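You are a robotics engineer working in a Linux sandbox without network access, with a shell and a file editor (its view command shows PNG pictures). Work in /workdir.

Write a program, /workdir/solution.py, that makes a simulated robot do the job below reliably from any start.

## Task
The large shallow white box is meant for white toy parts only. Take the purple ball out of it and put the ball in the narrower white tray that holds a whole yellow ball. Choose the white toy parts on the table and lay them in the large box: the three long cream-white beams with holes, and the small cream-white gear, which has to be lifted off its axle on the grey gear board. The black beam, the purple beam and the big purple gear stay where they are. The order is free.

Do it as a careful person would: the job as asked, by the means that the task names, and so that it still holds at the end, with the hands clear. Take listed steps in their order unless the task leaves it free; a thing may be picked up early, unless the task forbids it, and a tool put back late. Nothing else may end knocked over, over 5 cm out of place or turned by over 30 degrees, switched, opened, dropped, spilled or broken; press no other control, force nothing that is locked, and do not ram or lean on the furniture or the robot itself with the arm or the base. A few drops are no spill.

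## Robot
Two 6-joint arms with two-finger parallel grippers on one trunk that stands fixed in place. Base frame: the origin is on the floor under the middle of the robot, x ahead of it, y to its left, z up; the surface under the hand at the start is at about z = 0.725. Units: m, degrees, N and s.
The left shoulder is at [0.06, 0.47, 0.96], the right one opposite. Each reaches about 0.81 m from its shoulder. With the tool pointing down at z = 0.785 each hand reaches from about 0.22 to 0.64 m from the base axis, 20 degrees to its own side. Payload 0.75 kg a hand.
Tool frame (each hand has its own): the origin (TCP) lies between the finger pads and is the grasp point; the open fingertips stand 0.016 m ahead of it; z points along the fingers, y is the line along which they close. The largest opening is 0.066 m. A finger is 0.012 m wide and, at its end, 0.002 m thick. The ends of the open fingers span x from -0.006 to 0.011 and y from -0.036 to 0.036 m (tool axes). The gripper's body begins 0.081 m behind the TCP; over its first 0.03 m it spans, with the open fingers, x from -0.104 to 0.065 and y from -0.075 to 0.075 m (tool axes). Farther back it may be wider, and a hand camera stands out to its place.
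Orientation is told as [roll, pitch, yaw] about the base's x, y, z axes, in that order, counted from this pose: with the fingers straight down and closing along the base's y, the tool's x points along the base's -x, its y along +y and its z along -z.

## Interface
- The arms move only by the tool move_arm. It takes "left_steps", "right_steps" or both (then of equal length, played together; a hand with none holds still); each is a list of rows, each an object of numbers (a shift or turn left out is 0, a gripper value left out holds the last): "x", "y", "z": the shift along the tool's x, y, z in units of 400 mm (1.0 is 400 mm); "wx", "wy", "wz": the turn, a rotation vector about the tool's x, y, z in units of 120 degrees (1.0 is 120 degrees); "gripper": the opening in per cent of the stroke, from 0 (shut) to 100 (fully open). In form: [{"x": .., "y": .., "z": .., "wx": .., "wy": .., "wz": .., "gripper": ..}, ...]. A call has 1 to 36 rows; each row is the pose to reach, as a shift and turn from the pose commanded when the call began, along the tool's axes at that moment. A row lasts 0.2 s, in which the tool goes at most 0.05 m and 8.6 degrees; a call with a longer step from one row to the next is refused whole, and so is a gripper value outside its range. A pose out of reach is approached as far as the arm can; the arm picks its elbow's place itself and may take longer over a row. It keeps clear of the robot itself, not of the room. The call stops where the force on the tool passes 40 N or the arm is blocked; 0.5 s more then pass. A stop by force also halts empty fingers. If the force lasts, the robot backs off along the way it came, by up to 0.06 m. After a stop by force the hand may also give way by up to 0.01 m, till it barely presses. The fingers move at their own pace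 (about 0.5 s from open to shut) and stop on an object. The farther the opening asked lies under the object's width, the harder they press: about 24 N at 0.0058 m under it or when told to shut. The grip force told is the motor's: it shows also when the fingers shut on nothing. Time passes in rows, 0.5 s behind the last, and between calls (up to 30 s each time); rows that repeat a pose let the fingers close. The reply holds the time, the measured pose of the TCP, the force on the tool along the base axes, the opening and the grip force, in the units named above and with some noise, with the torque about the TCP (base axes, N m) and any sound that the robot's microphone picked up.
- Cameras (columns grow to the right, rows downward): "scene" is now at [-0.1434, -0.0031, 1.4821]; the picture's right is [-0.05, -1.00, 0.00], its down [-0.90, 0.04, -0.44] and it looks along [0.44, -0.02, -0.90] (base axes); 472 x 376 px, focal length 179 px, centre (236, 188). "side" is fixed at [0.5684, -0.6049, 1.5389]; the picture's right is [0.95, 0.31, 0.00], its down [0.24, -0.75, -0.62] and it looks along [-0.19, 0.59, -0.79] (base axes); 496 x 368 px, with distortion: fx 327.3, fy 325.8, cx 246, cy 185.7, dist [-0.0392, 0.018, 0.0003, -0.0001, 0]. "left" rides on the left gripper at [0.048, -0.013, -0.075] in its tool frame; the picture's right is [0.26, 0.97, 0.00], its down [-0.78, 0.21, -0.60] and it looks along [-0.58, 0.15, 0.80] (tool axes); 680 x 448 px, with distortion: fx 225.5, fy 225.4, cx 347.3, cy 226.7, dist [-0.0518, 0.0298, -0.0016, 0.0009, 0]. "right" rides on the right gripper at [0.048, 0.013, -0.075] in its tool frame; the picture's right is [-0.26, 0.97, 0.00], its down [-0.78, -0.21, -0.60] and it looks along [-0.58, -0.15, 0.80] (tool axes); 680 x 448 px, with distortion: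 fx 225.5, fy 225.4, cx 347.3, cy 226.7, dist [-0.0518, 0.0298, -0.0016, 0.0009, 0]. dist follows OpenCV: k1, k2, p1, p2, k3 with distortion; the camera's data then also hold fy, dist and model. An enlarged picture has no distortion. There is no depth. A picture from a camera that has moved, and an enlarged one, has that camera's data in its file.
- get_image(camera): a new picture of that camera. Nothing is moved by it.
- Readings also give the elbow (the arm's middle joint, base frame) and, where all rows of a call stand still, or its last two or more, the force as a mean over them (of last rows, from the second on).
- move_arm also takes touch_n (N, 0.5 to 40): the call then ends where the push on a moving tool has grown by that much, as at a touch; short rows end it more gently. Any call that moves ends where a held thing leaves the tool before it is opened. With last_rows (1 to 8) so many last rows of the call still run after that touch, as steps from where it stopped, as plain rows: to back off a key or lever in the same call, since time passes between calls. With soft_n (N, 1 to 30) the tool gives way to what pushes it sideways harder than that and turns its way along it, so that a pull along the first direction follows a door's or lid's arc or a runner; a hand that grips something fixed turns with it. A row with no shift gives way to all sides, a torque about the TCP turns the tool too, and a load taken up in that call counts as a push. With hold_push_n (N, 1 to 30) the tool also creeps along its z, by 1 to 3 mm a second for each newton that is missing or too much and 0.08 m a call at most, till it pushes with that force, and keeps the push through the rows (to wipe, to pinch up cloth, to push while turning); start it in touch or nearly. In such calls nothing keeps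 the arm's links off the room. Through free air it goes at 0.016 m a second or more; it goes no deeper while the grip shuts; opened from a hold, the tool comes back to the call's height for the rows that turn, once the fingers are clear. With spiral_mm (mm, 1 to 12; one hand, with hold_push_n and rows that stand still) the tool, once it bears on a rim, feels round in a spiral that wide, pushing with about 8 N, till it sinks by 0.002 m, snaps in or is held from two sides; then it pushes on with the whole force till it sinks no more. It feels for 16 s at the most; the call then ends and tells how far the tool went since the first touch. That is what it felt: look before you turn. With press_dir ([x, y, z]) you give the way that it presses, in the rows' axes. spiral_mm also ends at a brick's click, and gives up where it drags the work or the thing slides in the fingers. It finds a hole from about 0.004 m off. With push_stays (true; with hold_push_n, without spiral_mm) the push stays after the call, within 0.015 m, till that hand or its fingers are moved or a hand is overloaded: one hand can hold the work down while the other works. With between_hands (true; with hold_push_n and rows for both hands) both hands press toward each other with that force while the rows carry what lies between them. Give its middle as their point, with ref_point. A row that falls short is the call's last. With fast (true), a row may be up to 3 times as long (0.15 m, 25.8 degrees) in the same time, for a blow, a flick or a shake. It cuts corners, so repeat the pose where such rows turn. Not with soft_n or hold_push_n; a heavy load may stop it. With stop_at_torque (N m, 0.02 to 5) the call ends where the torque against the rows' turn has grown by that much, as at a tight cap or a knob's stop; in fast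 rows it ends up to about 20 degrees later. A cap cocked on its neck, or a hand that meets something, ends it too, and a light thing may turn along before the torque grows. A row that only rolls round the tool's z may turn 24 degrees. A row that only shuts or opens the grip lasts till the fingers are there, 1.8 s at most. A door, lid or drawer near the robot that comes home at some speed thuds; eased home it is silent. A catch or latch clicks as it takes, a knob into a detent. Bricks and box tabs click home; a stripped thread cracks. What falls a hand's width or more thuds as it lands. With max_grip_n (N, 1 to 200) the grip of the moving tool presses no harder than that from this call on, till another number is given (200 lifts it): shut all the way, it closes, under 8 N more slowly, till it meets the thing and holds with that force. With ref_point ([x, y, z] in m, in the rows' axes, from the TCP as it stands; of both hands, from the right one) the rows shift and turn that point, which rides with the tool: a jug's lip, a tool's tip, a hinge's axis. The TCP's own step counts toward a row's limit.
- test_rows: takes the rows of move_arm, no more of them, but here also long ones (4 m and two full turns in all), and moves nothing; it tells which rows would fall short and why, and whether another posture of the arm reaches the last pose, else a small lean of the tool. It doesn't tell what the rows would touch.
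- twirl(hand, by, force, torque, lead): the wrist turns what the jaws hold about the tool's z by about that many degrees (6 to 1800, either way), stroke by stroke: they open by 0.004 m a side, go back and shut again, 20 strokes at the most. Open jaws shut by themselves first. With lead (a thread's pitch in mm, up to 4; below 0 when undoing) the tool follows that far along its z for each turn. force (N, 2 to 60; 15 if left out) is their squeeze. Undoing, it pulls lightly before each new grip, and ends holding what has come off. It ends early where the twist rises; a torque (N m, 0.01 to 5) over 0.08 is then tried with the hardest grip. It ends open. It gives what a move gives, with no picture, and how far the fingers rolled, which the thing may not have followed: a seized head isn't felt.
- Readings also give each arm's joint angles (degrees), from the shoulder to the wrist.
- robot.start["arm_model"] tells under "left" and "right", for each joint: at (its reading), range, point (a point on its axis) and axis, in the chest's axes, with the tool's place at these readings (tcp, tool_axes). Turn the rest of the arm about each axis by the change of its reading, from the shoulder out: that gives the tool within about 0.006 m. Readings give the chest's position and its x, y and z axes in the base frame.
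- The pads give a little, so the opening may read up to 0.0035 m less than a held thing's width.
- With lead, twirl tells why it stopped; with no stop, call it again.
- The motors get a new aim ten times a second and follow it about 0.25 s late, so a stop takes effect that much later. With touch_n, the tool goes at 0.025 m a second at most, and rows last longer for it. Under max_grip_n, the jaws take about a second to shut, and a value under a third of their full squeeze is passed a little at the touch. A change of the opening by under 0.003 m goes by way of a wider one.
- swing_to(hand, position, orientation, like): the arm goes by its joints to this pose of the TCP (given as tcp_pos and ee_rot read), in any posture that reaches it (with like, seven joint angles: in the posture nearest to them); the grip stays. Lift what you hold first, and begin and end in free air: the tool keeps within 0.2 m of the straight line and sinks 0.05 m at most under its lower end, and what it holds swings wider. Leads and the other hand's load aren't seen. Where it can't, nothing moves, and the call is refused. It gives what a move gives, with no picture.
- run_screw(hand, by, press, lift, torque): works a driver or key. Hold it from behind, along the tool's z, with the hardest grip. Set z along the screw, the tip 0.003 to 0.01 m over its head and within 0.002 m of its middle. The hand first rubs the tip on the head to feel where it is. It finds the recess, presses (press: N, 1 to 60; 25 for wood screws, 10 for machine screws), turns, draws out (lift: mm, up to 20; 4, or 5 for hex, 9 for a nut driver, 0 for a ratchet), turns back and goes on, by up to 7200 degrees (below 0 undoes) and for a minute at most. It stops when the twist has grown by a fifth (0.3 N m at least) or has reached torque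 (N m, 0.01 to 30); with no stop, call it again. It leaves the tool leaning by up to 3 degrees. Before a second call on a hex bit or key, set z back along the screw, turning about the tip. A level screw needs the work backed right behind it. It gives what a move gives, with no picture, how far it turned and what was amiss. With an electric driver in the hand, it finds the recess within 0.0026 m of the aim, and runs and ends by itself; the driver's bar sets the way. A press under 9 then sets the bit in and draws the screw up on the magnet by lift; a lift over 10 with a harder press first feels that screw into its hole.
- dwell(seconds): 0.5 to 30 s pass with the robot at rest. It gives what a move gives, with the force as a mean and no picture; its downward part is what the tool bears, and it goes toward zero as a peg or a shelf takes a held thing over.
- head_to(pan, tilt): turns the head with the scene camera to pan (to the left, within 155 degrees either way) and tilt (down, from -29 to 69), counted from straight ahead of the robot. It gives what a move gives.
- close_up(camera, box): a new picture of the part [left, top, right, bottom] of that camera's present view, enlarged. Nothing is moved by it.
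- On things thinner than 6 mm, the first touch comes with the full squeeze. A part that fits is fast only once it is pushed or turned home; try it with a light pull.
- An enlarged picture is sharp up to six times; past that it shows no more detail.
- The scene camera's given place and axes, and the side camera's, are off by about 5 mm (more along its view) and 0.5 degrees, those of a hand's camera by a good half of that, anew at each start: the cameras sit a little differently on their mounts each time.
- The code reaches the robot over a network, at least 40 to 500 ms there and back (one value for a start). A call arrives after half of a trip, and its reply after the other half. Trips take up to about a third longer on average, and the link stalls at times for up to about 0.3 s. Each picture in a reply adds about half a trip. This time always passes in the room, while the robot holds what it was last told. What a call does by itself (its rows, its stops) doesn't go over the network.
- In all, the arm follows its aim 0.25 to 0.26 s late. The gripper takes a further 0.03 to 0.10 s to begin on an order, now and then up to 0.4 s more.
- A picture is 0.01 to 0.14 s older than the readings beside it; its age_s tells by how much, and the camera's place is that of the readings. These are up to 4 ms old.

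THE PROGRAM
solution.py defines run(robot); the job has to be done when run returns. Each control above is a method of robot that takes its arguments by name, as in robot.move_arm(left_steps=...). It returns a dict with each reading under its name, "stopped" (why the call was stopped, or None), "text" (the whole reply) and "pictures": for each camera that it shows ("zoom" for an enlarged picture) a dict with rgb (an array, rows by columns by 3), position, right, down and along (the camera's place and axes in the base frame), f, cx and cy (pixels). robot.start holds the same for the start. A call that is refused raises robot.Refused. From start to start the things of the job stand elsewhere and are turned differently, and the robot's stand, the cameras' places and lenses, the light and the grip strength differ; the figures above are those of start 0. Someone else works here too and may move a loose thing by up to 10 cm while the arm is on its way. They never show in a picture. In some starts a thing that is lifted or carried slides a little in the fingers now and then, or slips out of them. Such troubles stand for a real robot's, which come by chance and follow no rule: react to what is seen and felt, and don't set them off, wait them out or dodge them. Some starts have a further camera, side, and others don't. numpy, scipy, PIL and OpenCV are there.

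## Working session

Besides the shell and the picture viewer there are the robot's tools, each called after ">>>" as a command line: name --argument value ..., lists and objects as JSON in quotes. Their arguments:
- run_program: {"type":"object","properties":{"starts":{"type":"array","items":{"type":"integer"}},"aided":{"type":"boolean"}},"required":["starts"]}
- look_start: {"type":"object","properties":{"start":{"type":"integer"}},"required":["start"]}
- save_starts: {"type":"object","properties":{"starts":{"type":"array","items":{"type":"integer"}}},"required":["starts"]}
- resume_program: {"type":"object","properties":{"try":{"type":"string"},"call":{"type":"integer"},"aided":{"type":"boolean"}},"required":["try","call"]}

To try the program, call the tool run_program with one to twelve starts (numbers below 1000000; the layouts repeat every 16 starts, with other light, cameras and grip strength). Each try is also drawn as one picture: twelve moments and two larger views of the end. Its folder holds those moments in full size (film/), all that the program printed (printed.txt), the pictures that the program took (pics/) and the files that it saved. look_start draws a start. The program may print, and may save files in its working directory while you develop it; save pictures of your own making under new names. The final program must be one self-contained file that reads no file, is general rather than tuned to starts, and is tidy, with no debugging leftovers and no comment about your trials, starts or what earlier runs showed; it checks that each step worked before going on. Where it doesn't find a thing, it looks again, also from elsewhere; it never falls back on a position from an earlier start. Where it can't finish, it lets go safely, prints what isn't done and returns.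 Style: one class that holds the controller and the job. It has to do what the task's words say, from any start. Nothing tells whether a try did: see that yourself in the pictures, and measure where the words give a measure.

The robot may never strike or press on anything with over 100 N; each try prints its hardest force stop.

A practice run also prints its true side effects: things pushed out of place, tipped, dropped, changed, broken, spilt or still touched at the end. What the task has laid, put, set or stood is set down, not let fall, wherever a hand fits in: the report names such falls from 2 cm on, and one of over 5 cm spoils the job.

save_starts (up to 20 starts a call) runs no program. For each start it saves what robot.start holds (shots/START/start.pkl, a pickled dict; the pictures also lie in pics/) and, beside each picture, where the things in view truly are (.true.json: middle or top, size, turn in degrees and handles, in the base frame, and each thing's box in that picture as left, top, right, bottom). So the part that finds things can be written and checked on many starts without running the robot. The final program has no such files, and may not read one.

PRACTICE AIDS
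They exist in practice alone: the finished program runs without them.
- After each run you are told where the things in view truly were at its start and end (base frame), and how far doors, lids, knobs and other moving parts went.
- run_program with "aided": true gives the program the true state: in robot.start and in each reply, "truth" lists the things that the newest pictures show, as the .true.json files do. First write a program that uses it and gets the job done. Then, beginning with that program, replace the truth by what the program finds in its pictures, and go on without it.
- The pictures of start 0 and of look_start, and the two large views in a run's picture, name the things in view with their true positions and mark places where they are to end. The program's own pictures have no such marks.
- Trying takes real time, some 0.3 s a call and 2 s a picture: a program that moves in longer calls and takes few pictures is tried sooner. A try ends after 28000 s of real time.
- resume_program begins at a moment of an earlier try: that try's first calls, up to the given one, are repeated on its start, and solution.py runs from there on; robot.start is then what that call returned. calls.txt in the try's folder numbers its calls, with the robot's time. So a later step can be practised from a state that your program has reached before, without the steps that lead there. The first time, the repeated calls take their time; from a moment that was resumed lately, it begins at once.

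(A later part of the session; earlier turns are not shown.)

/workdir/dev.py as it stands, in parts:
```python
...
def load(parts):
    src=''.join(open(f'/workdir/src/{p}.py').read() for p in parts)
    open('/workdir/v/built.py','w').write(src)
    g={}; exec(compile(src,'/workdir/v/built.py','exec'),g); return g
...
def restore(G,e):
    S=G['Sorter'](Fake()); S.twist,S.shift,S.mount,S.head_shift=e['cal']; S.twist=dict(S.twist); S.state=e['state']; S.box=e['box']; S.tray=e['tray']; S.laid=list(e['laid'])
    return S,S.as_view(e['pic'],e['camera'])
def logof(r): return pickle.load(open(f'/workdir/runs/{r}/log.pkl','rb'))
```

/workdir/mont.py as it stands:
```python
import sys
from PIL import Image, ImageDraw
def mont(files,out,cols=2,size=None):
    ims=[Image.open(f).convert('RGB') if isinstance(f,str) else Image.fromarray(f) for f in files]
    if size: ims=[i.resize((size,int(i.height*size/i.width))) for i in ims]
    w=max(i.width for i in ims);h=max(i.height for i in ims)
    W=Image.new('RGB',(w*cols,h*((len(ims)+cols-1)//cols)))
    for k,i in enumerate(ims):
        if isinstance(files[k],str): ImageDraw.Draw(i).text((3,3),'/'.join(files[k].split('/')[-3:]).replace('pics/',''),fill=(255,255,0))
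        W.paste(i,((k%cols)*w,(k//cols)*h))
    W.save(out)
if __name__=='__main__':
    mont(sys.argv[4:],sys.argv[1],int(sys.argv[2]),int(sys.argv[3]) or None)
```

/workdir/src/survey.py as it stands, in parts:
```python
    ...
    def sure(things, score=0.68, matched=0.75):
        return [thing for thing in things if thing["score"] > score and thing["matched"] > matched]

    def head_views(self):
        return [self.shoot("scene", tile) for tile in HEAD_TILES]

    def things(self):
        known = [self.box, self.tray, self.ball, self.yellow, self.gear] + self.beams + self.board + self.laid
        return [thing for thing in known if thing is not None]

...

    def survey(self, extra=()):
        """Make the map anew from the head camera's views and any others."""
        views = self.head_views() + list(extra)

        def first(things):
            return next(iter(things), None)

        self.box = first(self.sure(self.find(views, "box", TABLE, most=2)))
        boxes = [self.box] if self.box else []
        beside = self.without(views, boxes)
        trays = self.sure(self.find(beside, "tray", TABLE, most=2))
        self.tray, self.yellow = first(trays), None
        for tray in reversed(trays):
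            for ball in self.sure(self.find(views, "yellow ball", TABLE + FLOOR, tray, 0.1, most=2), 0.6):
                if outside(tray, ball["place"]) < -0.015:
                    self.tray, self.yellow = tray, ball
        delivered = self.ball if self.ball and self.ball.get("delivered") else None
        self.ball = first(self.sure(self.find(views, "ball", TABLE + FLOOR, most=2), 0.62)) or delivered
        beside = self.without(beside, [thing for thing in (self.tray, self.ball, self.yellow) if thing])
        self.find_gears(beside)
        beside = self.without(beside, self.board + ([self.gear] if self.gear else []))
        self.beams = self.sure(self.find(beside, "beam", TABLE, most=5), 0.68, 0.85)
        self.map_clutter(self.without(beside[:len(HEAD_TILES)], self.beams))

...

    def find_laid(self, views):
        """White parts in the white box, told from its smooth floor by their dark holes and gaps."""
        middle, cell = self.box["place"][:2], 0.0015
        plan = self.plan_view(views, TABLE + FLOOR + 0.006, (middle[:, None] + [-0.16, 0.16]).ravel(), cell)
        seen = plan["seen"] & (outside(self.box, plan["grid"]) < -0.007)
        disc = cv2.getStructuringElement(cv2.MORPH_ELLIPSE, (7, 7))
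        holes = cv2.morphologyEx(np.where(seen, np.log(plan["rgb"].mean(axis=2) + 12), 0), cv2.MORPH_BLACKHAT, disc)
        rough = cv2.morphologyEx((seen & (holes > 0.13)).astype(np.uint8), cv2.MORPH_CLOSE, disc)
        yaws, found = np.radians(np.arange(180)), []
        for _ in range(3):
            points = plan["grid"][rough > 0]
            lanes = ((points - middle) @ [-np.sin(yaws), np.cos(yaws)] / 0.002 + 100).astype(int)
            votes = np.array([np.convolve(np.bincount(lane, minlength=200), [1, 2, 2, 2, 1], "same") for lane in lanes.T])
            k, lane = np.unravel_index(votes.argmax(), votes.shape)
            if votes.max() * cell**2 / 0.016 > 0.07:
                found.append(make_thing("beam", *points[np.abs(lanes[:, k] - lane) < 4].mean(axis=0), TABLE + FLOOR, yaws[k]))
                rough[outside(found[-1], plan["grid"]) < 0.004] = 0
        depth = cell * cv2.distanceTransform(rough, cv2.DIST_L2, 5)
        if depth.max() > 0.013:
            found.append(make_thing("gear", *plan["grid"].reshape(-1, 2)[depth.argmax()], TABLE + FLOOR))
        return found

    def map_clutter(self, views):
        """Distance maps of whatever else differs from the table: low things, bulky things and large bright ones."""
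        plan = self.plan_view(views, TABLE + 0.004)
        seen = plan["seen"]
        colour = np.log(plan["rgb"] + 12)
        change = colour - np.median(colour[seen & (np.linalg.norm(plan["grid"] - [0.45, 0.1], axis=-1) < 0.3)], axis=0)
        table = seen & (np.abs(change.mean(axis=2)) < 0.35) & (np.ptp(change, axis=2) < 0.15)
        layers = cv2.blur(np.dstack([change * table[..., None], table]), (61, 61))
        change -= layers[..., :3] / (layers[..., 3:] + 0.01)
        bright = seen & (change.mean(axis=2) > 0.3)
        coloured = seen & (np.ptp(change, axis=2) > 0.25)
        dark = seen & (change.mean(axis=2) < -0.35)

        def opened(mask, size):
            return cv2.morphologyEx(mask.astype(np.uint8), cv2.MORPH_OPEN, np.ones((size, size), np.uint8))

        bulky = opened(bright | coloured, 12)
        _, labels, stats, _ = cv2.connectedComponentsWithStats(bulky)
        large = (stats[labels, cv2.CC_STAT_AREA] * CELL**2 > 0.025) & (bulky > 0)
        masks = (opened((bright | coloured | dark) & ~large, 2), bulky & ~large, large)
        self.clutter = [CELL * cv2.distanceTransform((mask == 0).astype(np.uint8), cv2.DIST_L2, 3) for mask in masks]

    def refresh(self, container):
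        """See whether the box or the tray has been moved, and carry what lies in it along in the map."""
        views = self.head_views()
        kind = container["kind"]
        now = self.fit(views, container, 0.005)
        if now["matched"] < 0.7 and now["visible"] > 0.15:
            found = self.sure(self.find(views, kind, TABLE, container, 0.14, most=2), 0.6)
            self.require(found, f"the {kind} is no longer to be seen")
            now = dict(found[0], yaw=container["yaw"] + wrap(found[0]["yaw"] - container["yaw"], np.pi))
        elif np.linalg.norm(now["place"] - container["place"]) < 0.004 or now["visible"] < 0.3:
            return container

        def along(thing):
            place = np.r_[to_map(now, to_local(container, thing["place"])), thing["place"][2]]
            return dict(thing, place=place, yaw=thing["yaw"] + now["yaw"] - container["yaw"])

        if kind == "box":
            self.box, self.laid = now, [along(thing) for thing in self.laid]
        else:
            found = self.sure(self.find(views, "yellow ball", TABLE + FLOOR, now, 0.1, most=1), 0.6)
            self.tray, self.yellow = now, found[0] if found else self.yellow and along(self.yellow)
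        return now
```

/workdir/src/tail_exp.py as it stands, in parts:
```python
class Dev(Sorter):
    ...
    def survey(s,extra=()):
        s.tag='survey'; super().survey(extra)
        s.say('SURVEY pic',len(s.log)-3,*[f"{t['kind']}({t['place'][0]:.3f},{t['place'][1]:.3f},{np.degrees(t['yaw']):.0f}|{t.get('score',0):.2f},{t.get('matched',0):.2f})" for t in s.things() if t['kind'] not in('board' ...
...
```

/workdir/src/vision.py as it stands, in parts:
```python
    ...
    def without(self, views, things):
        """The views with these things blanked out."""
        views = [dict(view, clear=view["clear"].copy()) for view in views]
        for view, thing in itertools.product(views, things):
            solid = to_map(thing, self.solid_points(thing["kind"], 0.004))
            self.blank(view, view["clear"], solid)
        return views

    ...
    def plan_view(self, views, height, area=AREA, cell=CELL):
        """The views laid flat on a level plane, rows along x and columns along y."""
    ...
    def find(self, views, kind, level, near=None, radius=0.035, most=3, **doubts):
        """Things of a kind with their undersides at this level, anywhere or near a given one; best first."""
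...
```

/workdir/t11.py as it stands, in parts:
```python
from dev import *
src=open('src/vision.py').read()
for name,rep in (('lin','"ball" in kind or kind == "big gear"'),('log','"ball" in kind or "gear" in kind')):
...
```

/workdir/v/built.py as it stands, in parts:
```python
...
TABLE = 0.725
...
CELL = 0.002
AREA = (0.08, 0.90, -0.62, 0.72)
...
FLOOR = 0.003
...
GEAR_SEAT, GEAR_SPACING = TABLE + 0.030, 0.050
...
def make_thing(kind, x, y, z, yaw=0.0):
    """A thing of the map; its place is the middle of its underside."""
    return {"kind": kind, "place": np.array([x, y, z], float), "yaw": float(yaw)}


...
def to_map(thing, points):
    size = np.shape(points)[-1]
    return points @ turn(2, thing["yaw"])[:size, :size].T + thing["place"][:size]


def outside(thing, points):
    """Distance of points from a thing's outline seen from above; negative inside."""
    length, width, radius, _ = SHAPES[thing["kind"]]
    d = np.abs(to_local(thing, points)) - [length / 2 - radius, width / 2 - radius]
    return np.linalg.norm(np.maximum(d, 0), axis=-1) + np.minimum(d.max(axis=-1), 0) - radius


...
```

View /workdir/v/a.png

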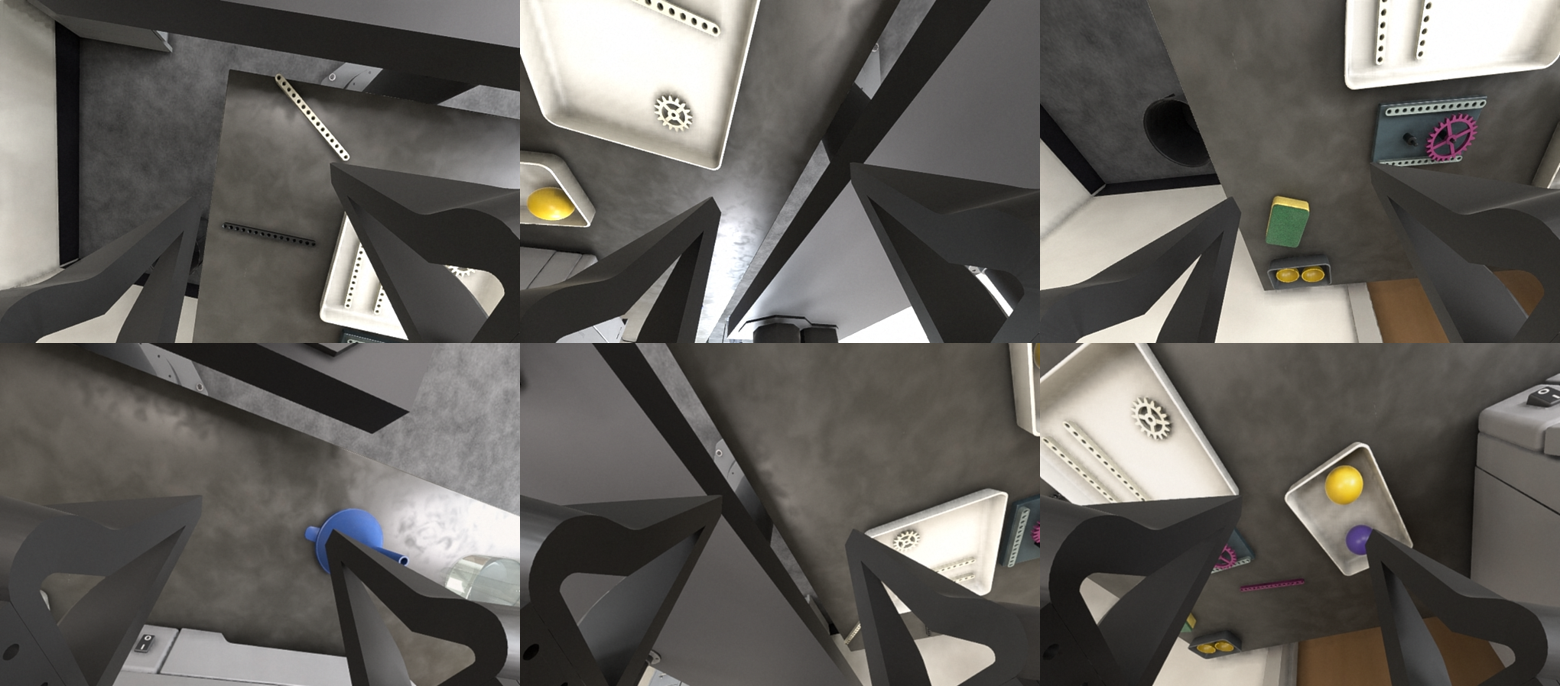

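```bash
cd /workdir && python3 - <<'EOF'
from dev import *
L=logof('009_start5')
last=None
for i,e in enumerate(L):
    for t in e['truth']:
        if 'flap' in t['name']:
            k=(tuple(t['centre']))
            if k!=last: print(i,e['tag'],e['camera'],e['state']['time'],{a:b for a,b in t.items() if a!='box'})
            last=k; lasti=i
print('last seen',lasti,[ (i,e['state']['time']) for i,e in enumerate(L) if any('flap' in t['name'] for t in e['truth'])])
EOF
head -12 runs/009_start5/calls.txt | cut -c1-200; awk '$1<62' runs/009_start5/trace.txt | grep -E " go l|PLAN" | cut -c1-130 | sed 's/  */ /g'
```

```text
0  scene 8.4 {'name': 'printer front flap', 'centre': [0.52, 0.575, 0.935], 'handles': [[0.527, 0.392, 1.013], [0.502, 0.757, 1.013]], 'moves': 'turns', 'axis': [0.07, -1.0, 0.0], 'pivot': [0.51, 0.575, 0.838], 'now': -0.0, 'shut_open': [0.0, 88.0]}
17 survey scene 64.4 {'name': 'printer front flap', 'centre': [0.503, 0.574, 0.935], 'handles': [[0.497, 0.39, 1.011], [0.472, 0.755, 1.011]], 'moves': 'turns', 'axis': [0.07, -1.0, 0.0], 'pivot': [0.51, 0.575, 0.838], 'now': 10.0, 'shut_open': [0.0, 88.0]}
last seen 64 [(0, 8.4), (1, 8.4), (2, 8.4), (3, 8.4), (4, 8.4), (5, 8.4), (16, 59.1), (17, 64.4), (18, 64.4), (19, 64.4), (20, 73.9), (21, 76.2), (22, 76.2), (23, 76.2), (24, 76.2), (25, 83.4), (26, 88.9), (27, 88.9), (28, 88.9), (29, 99.6), (31, 118.9), (32, 118.9), (33, 118.9), (34, 131.6), (35, 137.9), (36, 137.9), (37, 137.9), (40, 169.7), (41, 169.7), (42, 169.7), (43, 184.7), (44, 189.4), (45, 189.4), (46, 189.4), (47, 200.6), (49, 224.1), (50, 224.1), (51, 224.1), (52, 239.3), (53, 244.3), (54, 244.3), (55, 244.3), (56, 251.9), (57, 257.0), (58, 262.3), (59, 269.5), (60, 276.0), (62, 284.3), (63, 284.3), (64, 284.3)]
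1 3.6 s move_arm
2 4.8 s move_arm
3 7.2 s move_arm
4 8.4 s head_to
5 8.5 s close_up
6 8.6 s close_up
7 8.7 s close_up
8 9.5 s close_up
9 9.6 s close_up
10 9.7 s close_up
11 14.8 s move_arm
12 18.2 s move_arm
 3.6 go l [0.25 0.4 1.08] err [-0.3 0.7 3.8] q [-19 -19 103 -1 95 1] w 0.066 F [8.7, -5.2, 5.8]
 4.8 go l [0.25 0.4 1.08] err [ 0.9 1.1 -3.2] q [-20 -18 103 0 96 0] w 0.066 F [-1.2, 2.7, 1.5]
 8.4 PLAN ball tray 1.91 left [-0.001 0.001 0.028] pitch 28 roll 0 head -57
 18.2 go l [0.354 0.022 0.998] err [-1.3 0.7 4.9] q [-57 33 62 0 65 -1] w 0.066 F [-9.9, 14.4, -2.7]
 19.4 go l [0.354 0.022 0.998] err [ 1.2 -1.6 0.6] q [-57 34 62 0 64 0] w 0.066 F [-8.8, 10.0, -1.4]
 21.5 go l [ 0.382 -0.021 0.839] err [-0.5 1.2 0.5] q [-57 53 60 0 47 0] w 0.066 F [-9.9, 15.4, 2.0]
 21.5 PLAN ball tray 2.31 left [-0. 0.001 0.028] pitch 31 roll 0 head -62
 26.8 go l [ 0.395 -0.031 0.824] err [ 0.8 0.5 -0.7] q [-54 53 67 -11 29 16] w 0.066 F [2.5, -4.1, 5.7]
 29.9 go l [ 0.416 -0.067 0.797] err [0.5 0. 0.3] q [-55 63 51 -10 34 15] w 0.066 F [-12.3, 19.2, 3.0]
 32.5 go l [ 0.415 -0.068 0.789] err [ 0.5 -0.2 0.6] q [-55 64 51 -10 33 14] w 0.066 F [13.9, -17.3, -7.4]
 35.7 go l [ 0.415 -0.068 0.757] err [ 0.2 0.2 -0.8] q [-55 68 51 -10 30 15] w 0.066 F [-14.0, 19.5, 4.8]
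 39.0 go l [ 0.416 -0.067 0.781] err [-0.5 1.1 -2. ] q [-55 65 52 -11 32 15] w 0.0489 F [13.6, -18.6, -10.1]
 40.5 go l [ 0.415 -0.066 0.8 ] err [ 1.9 -0.4 0.8] q [-55 63 51 -10 35 14] w 0.0489 F [1.1, 1.0, -9.2]
 44.5 go l [0.644 0.198 0.803] err [-1.6 1.3 -1.6] q [-21 68 40 -20 51 42] w 0.0489 F [-25.8, 8.6, 1.9]
 46.7 go l [0.644 0.198 0.771] err [-0. -0.2 -0.1] q [-21 71 39 -20 48 43] w 0.0489 F [-22.3, 9.5, 5.2]
 48.1 go l [0.644 0.198 0.761] err [-0.9 -0.3 -1.3] q [-21 72 39 -21 47 45] w 0.0489 F [-4.5, 0.7, 5.5]
 56.3 go l [0.644 0.198 0.796] err [-3.3 2.1 -6.1] q [-21 68 41 -20 49 42] w 0.0637 F [15.6, -7.0, -8.0]
 57.9 go l [0.619 0.23 0.857] err [ 1.3 -1.1 1.2] q [-19 56 52 -21 51 45] w 0.0637 F [22.8, -8.9, -5.2]
 60.4 go l [0.62 0.229 0.87 ] err [-0.5 -0.2 -0.7] q [-18 55 51 -21 53 44] w 0.0637 F [0.7, -0.9, -8.3]
```

View /workdir/runs/009_start5/film.png

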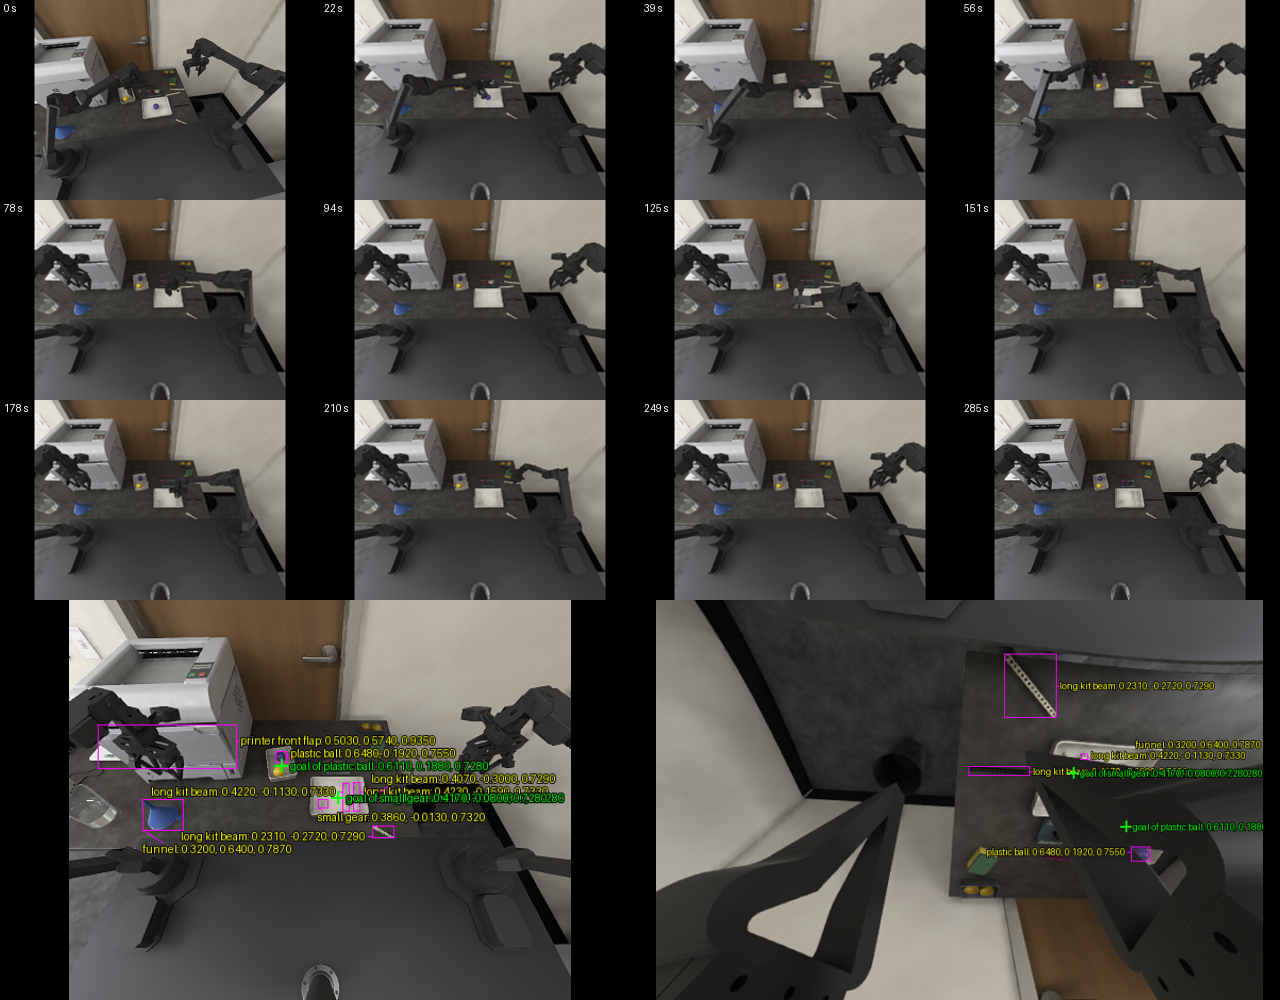

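```bash
cd /workdir && cat > t12.py <<'EOF'
from dev import *
G=load(['head','motion','vision','calib','survey','plan','job']); TABLE=.725; AREA=G['AREA']
ims=[]
for r,k in (('009_start0',3),('009_start1',3),('009_start3',3),('009_start5',3),('009_start6',3),('007_start20',3),('008_start24',3),('008_start29',3)):
    L=logof(r); S,_=restore(G,L[k]); vs=[restore(G,e)[1] for e in L[k:k+3]]; S.head_views=lambda:vs; S.survey()
    p=S.plan_view(vs,TABLE+.004); im=p['rgb'].clip(0,255).astype(np.uint8).copy()
    m=S.clutter[2]==0; im[m]=im[m]//2+np.array([120,0,0],np.uint8)
    for t in L[0]['truth']:
        if 'flap' in t['name']:
            for h in t['handles']: cv2.circle(im,(int((h[1]-AREA[2])/.002),int((h[0]-AREA[0])/.002)),5,(0,255,0),-1)
            print(r,t['handles'],t['axis'])
    ims.append(im[::-1,::-1].copy())
mont(ims,'v/a.png',3,520)
EOF
python3 t12.py
```

```text
009_start0 [[0.527, 0.392, 1.013], [0.502, 0.757, 1.013]] [0.07, -1.0, 0.0]
009_start1 [[0.577, 0.342, 1.013], [0.552, 0.707, 1.013]] [0.07, -1.0, 0.0]
009_start3 [[0.527, 0.342, 1.013], [0.502, 0.707, 1.013]] [0.07, -1.0, 0.0]
009_start5 [[0.527, 0.392, 1.013], [0.502, 0.757, 1.013]] [0.07, -1.0, 0.0]
009_start6 [[0.577, 0.342, 1.013], [0.552, 0.707, 1.013]] [0.07, -1.0, 0.0]
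008_start29 [[0.527, 0.392, 1.013], [0.502, 0.757, 1.013]] [0.07, -1.0, 0.0]
```

View /workdir/v/a.png

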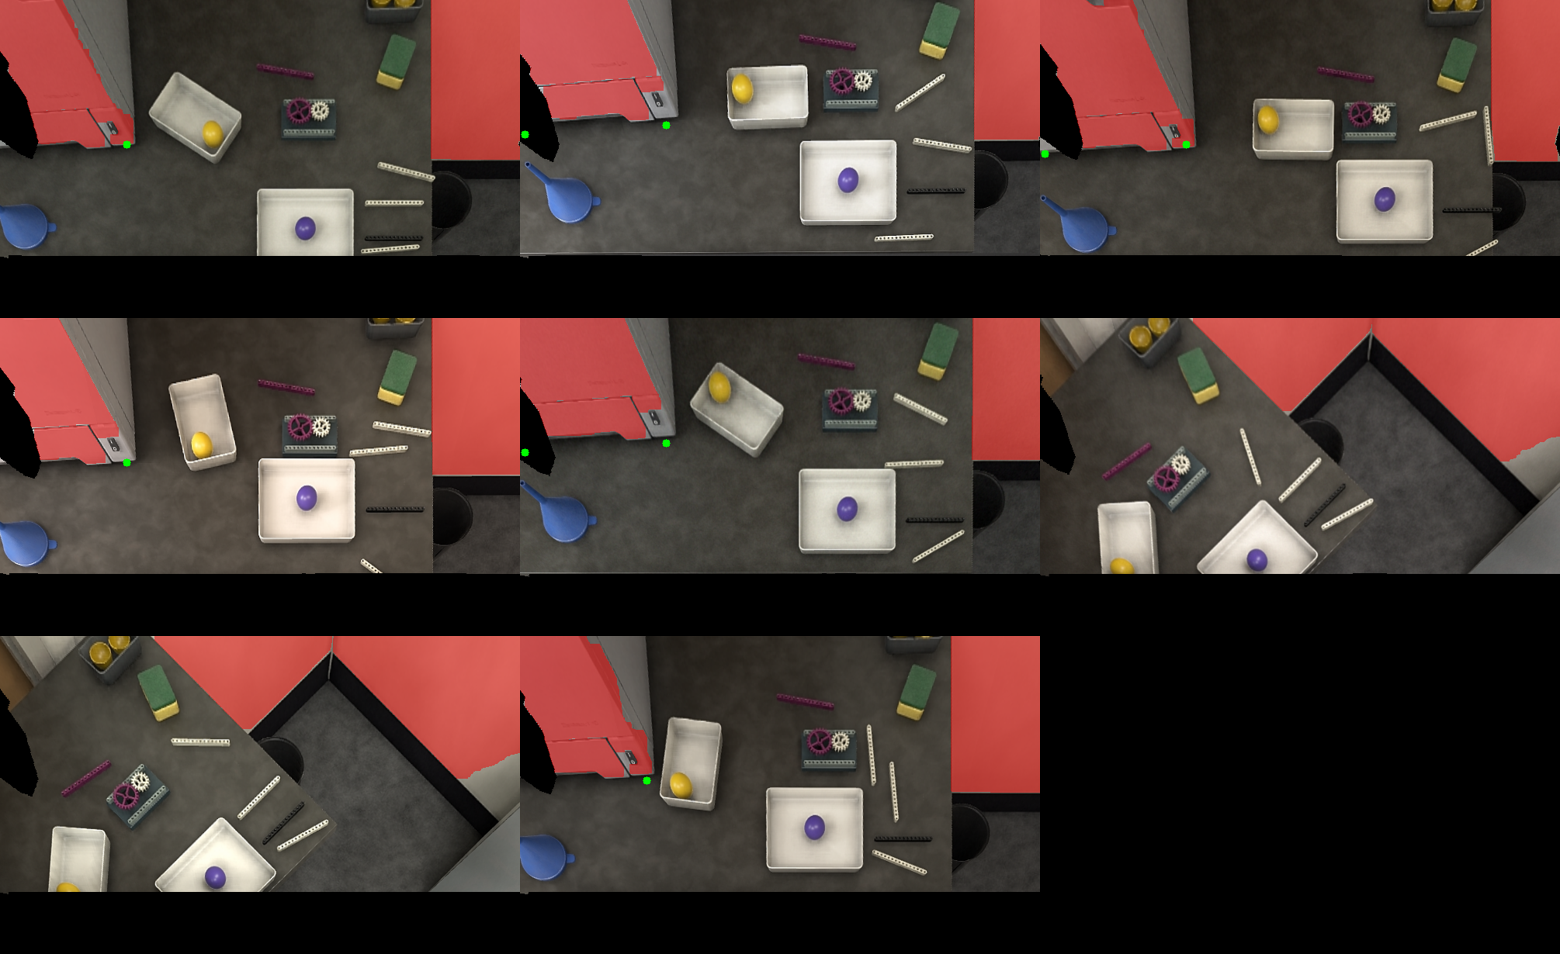

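```bash
cd /workdir && grep -B9 TROUBLE runs/009_start3/trace.txt | cut -c1-170 | sed 's/  */ /g'; for s in 0 1 3 5 6; do echo; echo "== $s"; grep -E "touch|seen off|MOVED|PLAN" runs/009_start$s/trace.txt | sed 's/  */ /g; s/^ [0-9.]* //; s/\] \[.*//; s/\[.*pitch/p/' | tr '\n' ';'; done
```

```text
 96.1 go l [0.545 0.027 0.77 ] err [ 0.9 0.1 -0.6] q [-48 71 49 49 31 -67] w 0.0488 F [-13.6, 14.3, 7.9]
 97.5 go l [0.545 0.027 0.76 ] err [-0.7 -0.3 -0.5] q [-48 72 48 50 31 -68] w 0.0488 F [-14.6, 17.1, 8.0]
 100.7 touch err [ 1.6 -0.9 2.4] [-0.3, -1.1, 2.8]
 102.1 send l open 0.064 w 0.0637 p [0.5473 0.0282 0.7575] F [-1.7, 3.6, 3.6] 
 103.9 go l [0.545 0.027 0.795] err [-2.7 2. -6.4] q [-49 68 50 46 33 -63] w 0.0637 F [10.0, -11.3, -9.5]
 105.8 go l [0.484 0.043 0.84 ] err [-0.1 -0.7 1.9] q [-53 53 69 55 32 -76] w 0.0637 F [13.9, -15.9, -7.0]
 107.0 send l open 0.066 w 0.0637 p [0.4839 0.0429 0.8422] F [13.0, -16.6, -8.2] 
 107.0 LAID ball [0.546 0.027 0.728] 0 pic 30
 107.0 fit ball [0.5813 0.0229 0.728 ] d [-12.6 2.1 0. ] -0.0 s 0.78 m 0.21 v 1.0 pic 30
 107.0 TROUBLE the ball did not stay where it was put pic 30
--
 170.0 go r [ 0.579 -0.339 0.824] err [ 0.3 0.7 -0.7] q [ 18 57 55 -13 64 -82] w 0.066 F [-16.2, -5.2, 1.0]
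 170.0 fit beam [ 0.5832 -0.3302 0.7248] d [-0.3 -0.5 -0.1] -0.6 s 0.99 m 0.97 v 1.0 pic 43
 171.6 send r open 0.026 w 0.0261 p [ 0.579 -0.338 0.8231] F [-8.5, -4.8, 1.8] 
 173.4 go r [ 0.581 -0.329 0.762] err [ 1. 0.8 -0.4] q [ 19 64 54 -14 58 -79] w 0.0261 F [-6.2, -2.9, 4.3]
 173.4 fit beam [ 0.5839 -0.3334 0.7237] d [ 0.7 -3.3 -1.1] 0.4 s 0.99 m 0.87 v 0.57 pic 44
 176.0 go r [ 0.581 -0.329 0.757] err [-0.4 -0.6 -0.8] q [ 19 64 55 -14 57 -79] w 0.0261 F [-22.9, -8.8, 2.7]
 177.4 go r [ 0.581 -0.329 0.746] err [1.1 0.2 1.7] q [ 19 66 53 -14 57 -79] w 0.0261 F [-20.5, -7.1, 5.6]
 179.4 touch err [2.2 0.9 9.7] [19.2, 5.9, -9.0]
 181.0 send r open 0.0 w 0.0 p [ 0.5832 -0.3273 0.7518] F [17.6, 5.7, -9.0] 
 181.0 TROUBLE the fingers did not get the beam pic 44

== 0
PLAN ball tray 0.11 left p 10 roll 0 head -66;PLAN ball tray 0.27 left p 16 roll 0 head -66;touch err [ 2. 0.4 -0.7;seen off [ 3. -2. -0.] 0;PLAN gear box 4.67 right p 31 roll 0 head 65;PLAN gear box 4.98 right p 34 roll 0 head 65;touch err [ 1.7 3.6 13.7;seen off [-0. -5. -0.] 0;PLAN beam box 4.02 right p 5 roll 7 head 95;touch err [1.2 0.3 3.3;touch err [0. 0.9 3.9;seen off [ 2. -6. 0.] 0;PLAN beam box 0.72 right p 0 roll 0 head 90;touch err [0.8 0.9 2. ;touch err [1. 2. 4.5;seen off [-0. -0. -0.] 0;PLAN beam box 1.49 right p -20 roll 0 head 76;touch err [1.7 0.1 2.3;touch err [-0.6 0.9 3.4;seen off [ 2. 4. -0.] 0;
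== 1
PLAN ball tray 7.4 left p 40 roll 0 head -59;PLAN ball box 0.95 right p 1 roll 0 head 44;PLAN ball box 0.95 right p 1 roll 0 head 44;touch err [ 2.3 2.2 -1.7;seen off [ 3. 3. -0.] 0;PLAN ball tray 4.78 left p 22 roll 0 head -59;PLAN ball tray 3.66 left p 19 roll 0 head -59;touch err [ 1.3 -0.1 -2.3;seen off [-2. 2. -1.] 0;PLAN gear box 6.01 right p 40 roll 0 head 62;touch err [ 1.7 1.6 12. ;seen off [ 2. -2. -0.] 0;PLAN beam box 1.21 right p 0 roll 7 head 92;touch err [ 2. 0.8 -0.3;touch err [0.5 0.8 1.8;seen off [ 9. -3. 0.] 0;PLAN beam box 3.16 right p 15 roll 7 head -56;touch err [ 1.8 -1.1 0.6;touch err [0.7 0.8 5.1;seen off [ 4. -0. 0.] 1;PLAN beam box 3.12 right p -20 roll 0 head 81;touch err [ 1. -0.1 -1.6;touch err [1. 1.1 1.6;seen off [ 4. -3. 1.] 0;
== 3
PLAN ball tray 6.88 right p 1 roll 0 head 45;PLAN ball box 0.93 right p 1 roll 0 head 45;PLAN ball box 0.93 right p 1 roll 0 head 45;touch err [0.4 1.1 0.2;seen off [-0. -0. -0.] 0;PLAN ball tray 1.95 left p 25 roll 0 head -55;PLAN ball tray 2.76 left p 31 roll 0 head -50;touch err [ 1.6 -0.9 2.4;PLAN gear box 4.1 right p 22 roll 0 head 61;touch err [2. 1.8 9.3;seen off [-0. 1. -0.] 0;PLAN beam box 1.43 right p -10 roll -7 head 105;touch err [2.2 0.9 9.7;PLAN beam box 1.43 right p -10 roll -7 head 105;touch err [2. 1.4 3.4;touch err [1.2 0.8 2.8;seen off [ 3. -2. 0.] -1;PLAN beam box 2.09 right p 0 roll 0 head 5;touch err [ 1.1 0.2 -1.2;touch err [0.3 0.6 2.1;seen off [-3. -1. 0.] -1;PLAN beam box 4.91 right p 5 roll 7 head 118;touch err [0.2 0.1 0.2;touch err [0.7 1.8 1.4;seen off [-1. -2. 0.] -2;
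== 5
PLAN ball tray 1.91 left p 28 roll 0 head -57;PLAN ball tray 2.31 left p 31 roll 0 head -62;touch err [ 3.1 -1.6 -3. ;seen off [ 4. -1. -1.] 0;PLAN gear box 4.46 right p 31 roll 0 head 65;PLAN gear box 4.66 right p 34 roll 0 head 65;PLAN gear box 4.66 right p 34 roll 0 head 65;touch err [0.7 3.8 4.2;seen off [-5. 3. -0.] 0;PLAN beam box 0.55 right p 0 roll 0 head 96;touch err [ 1.1 0.6 -3.6;touch err [ 1. 0.8 -1.6;seen off [14. -0. 0.] 1;PLAN beam box 2.63 right p 15 roll 0 head 81;touch err [ 2.6 0.5 -2.1;touch err [ 1.4 1.1 -1.3;seen off [-0. -7. 0.] 0;
== 6
PLAN ball tray 2.37 left p 37 roll 0 head -61;PLAN ball tray 2.34 left p 37 roll 0 head -61;touch err [ 1.6 0. -0.8;seen off [ 3. -0. -0.] 0;PLAN gear box 7.57 right p 37 roll 0 head 58;PLAN gear box 6.69 right p 40 roll 0 head 63;touch err [0.3 1.7 5. ;seen off [-6. 4. -0.] 0;PLAN beam box 0.69 right p -10 roll 0 head -60;touch err [ 0.4 -0.3 -1.6;touch err [ 0.8 1.3 -0.7;seen off [ 5. -6. -0.] 0;PLAN beam box 3.12 right p 20 roll -7 head 63;touch err [ 1. -1.8 0.4;touch err [2.6 1.4 4.1;seen off [ 8. -6. -0.] -1;PLAN beam box 0.81 right p 0 roll 0 head 93;touch err [ 1.9 0.5 -1.3;touch err [0.4 1.6 0.8;seen off [ 7. -5. -0.] 1;
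```

```bash
cd /workdir && python3 - <<'EOF'
# ---------------- survey
p='src/survey.py'; s=open(p).read()
old=s[s.index("    def survey(self"):s.index("    def find_laid(")]
new='''    def survey(self):
        """Make the map anew from the head camera's views; a ball last seen in its tray stays if it is hidden now."""
        views = self.head_views()
        delivered = (self.tray, self.yellow, self.ball) if self.ball_is_home() else None
        self.box = self.tray = self.yellow = self.ball = self.gear = None
        self.beams = []
        self.add_to_map(views)
        if delivered and not self.ball:
            self.tray, self.yellow, self.ball = delivered
        self.map_clutter(self.without(views, self.things()))

    def ball_is_home(self):
        return bool(self.ball and self.tray and outside(self.tray, self.ball["place"]) < -0.015)

    def add_to_map(self, views):
        """Look in these views for whatever the map lacks."""
        def first(things):
            return next(iter(things), None)

        self.box = self.box or first(self.sure(self.find(views, "box", TABLE, most=2)))
        beside = self.without(views, [self.box])
        if not self.yellow:
            for tray in ([self.tray] if self.tray else self.sure(self.find(beside, "tray", TABLE, most=2))):
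                balls = self.sure(self.find(views, "yellow ball", TABLE + FLOOR, tray, 0.1, most=2), 0.6, 0.6)
                self.yellow = first(ball for ball in balls if outside(tray, ball["place"]) < -0.015)
                self.tray = tray if self.yellow else self.tray or tray
                if self.yellow:
                    break
        self.ball = self.ball or first(self.sure(self.find(views, "ball", TABLE + FLOOR, most=2), 0.62, 0.6))
        beside = self.without(beside, [self.tray, self.ball, self.yellow])
        if not self.gear:
            self.find_gears(beside)
        beside = self.without(beside, self.board + [self.gear])
        for beam in self.sure(self.find(beside, "beam", TABLE, most=5), 0.68, 0.85):
            if all(outside(other, beam["place"]) > 0.012 for other in self.beams if other not in beside[0].get("own", [])):
                self.beams.append(beam)
        found = self.find_laid(views) if self.box else []
        for kind in ("beam", "gear"):
            now, before = ([thing for thing in things if thing["kind"] == kind] for things in (found, self.laid))
            if len(now) > len(before):
                self.laid = [thing for thing in self.laid if thing["kind"] != kind] + now

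    def find_gears(self, views):
        """Find the white gear, on its axle or off it, and lay out the board round the big gear."""
        big = self.sure(self.find(views, "big gear", GEAR_SEAT, most=1), 0.7, 0.6)
        small = self.sure(self.find(views, "gear", GEAR_SEAT, most=2), 0.8, 0.6)
        yaw = self.board[0]["yaw"] if self.board else None
        if small and big:
            apart = small[0]["place"] - big[0]["place"]
            if abs(np.linalg.norm(apart) - GEAR_SPACING) < 0.006:
                self.gear, yaw = dict(small[0], seated=True), np.arctan2(apart[1], apart[0])
        if small and not self.gear:
            self.gear = next(iter(self.sure(self.find(views, "gear", TABLE, small[0], 0.05, 1), 0.8, 0.6)), None)
        if big and yaw is not None:
            x, y = big[0]["place"][:2]
            step = GEAR_SPACING * np.array([np.cos(yaw), np.sin(yaw)])
            self.board = [make_thing("board", *([x, y] + step / 2), TABLE, yaw), big[0]]
            if not (self.gear and self.gear.get("seated")):
                self.board.append(make_thing("axle", *([x, y] + step), TABLE))

'''
new=new.replace('''        for beam in self.sure(self.find(beside, "beam", TABLE, most=5), 0.68, 0.85):
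            if all(outside(other, beam["place"]) > 0.012 for other in self.beams if other not in beside[0].get("own", [])):
                self.beams.append(beam)
''','''        self.beams += [beam for beam in self.sure(self.find(beside, "beam", TABLE, most=5), 0.68, 0.85)
                       if all(outside(known, beam["place"]) > 0.012 for known in self.beams)]
''')
s=s.replace(old,new)
old=s[s.index("    def map_clutter("):s.index("    def refresh(")]
new='''    def map_clutter(self, views):
        """Distance maps of whatever else differs from the table: low things, bulky things and the tall printer."""
        def opened(mask, size):
            return cv2.morphologyEx(mask.astype(np.uint8), cv2.MORPH_OPEN, np.ones((size, size), np.uint8))

        def large(mask):
            _, labels, stats, _ = cv2.connectedComponentsWithStats(mask)
            return (stats[labels, cv2.CC_STAT_AREA] * CELL**2 > 0.025) & (mask > 0)

        plan = self.plan_view(views, TABLE + 0.004)
        seen = plan["seen"]
        colour = np.log(plan["rgb"] + 12)
        change = colour - np.median(colour[seen & (np.linalg.norm(plan["grid"] - [0.45, 0.1], axis=-1) < 0.3)], axis=0)
        lighter = seen & (cv2.blur(change.mean(axis=2), (3, 3)) > 0.22)
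        walls = large(opened(lighter, 6))
        printer = np.argwhere(walls & (plan["grid"][..., 1] > 0.3) & (plan["grid"][..., 0] < 0.8))
        tall = np.zeros(seen.shape, np.uint8)
        if len(printer):
            cv2.fillConvexPoly(tall, cv2.convexHull(printer[:, ::-1].astype(np.int32)), 1)
        table = seen & ~walls & (np.abs(change.mean(axis=2)) < 0.35) & (np.ptp(change, axis=2) < 0.15)
        layers = cv2.blur(np.dstack([change * table[..., None], table]), (61, 61))
        change -= layers[..., :3] / (layers[..., 3:] + 0.01)
        vivid = seen & ~walls & ((change.mean(axis=2) > 0.3) | (np.ptp(change, axis=2) > 0.25))
        dark = seen & (change.mean(axis=2) < -0.35)
        masks = (opened(vivid | dark, 2), opened(vivid, 12), tall)
        self.clutter = [CELL * cv2.distanceTransform((mask == 0).astype(np.uint8), cv2.DIST_L2, 3) for mask in masks]

'''
s=s.replace(old,new)
open(p,'w').write(s)

p='src/vision.py'; s=open(p).read()
s=s.replace("for view, thing in itertools.product(views, things):\n            solid = to_map(thing, self.solid_points","for view, thing in itertools.product(views, filter(None, things)):\n            solid = to_map(thing, self.solid_points")
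open(p,'w').write(s)
EOF
sed -i 's/(.008_start29.,3))/("008_start29",3),("009_start2",3))/' t12.py; python3 t12.py >/dev/null
```

```text
(no output)
```

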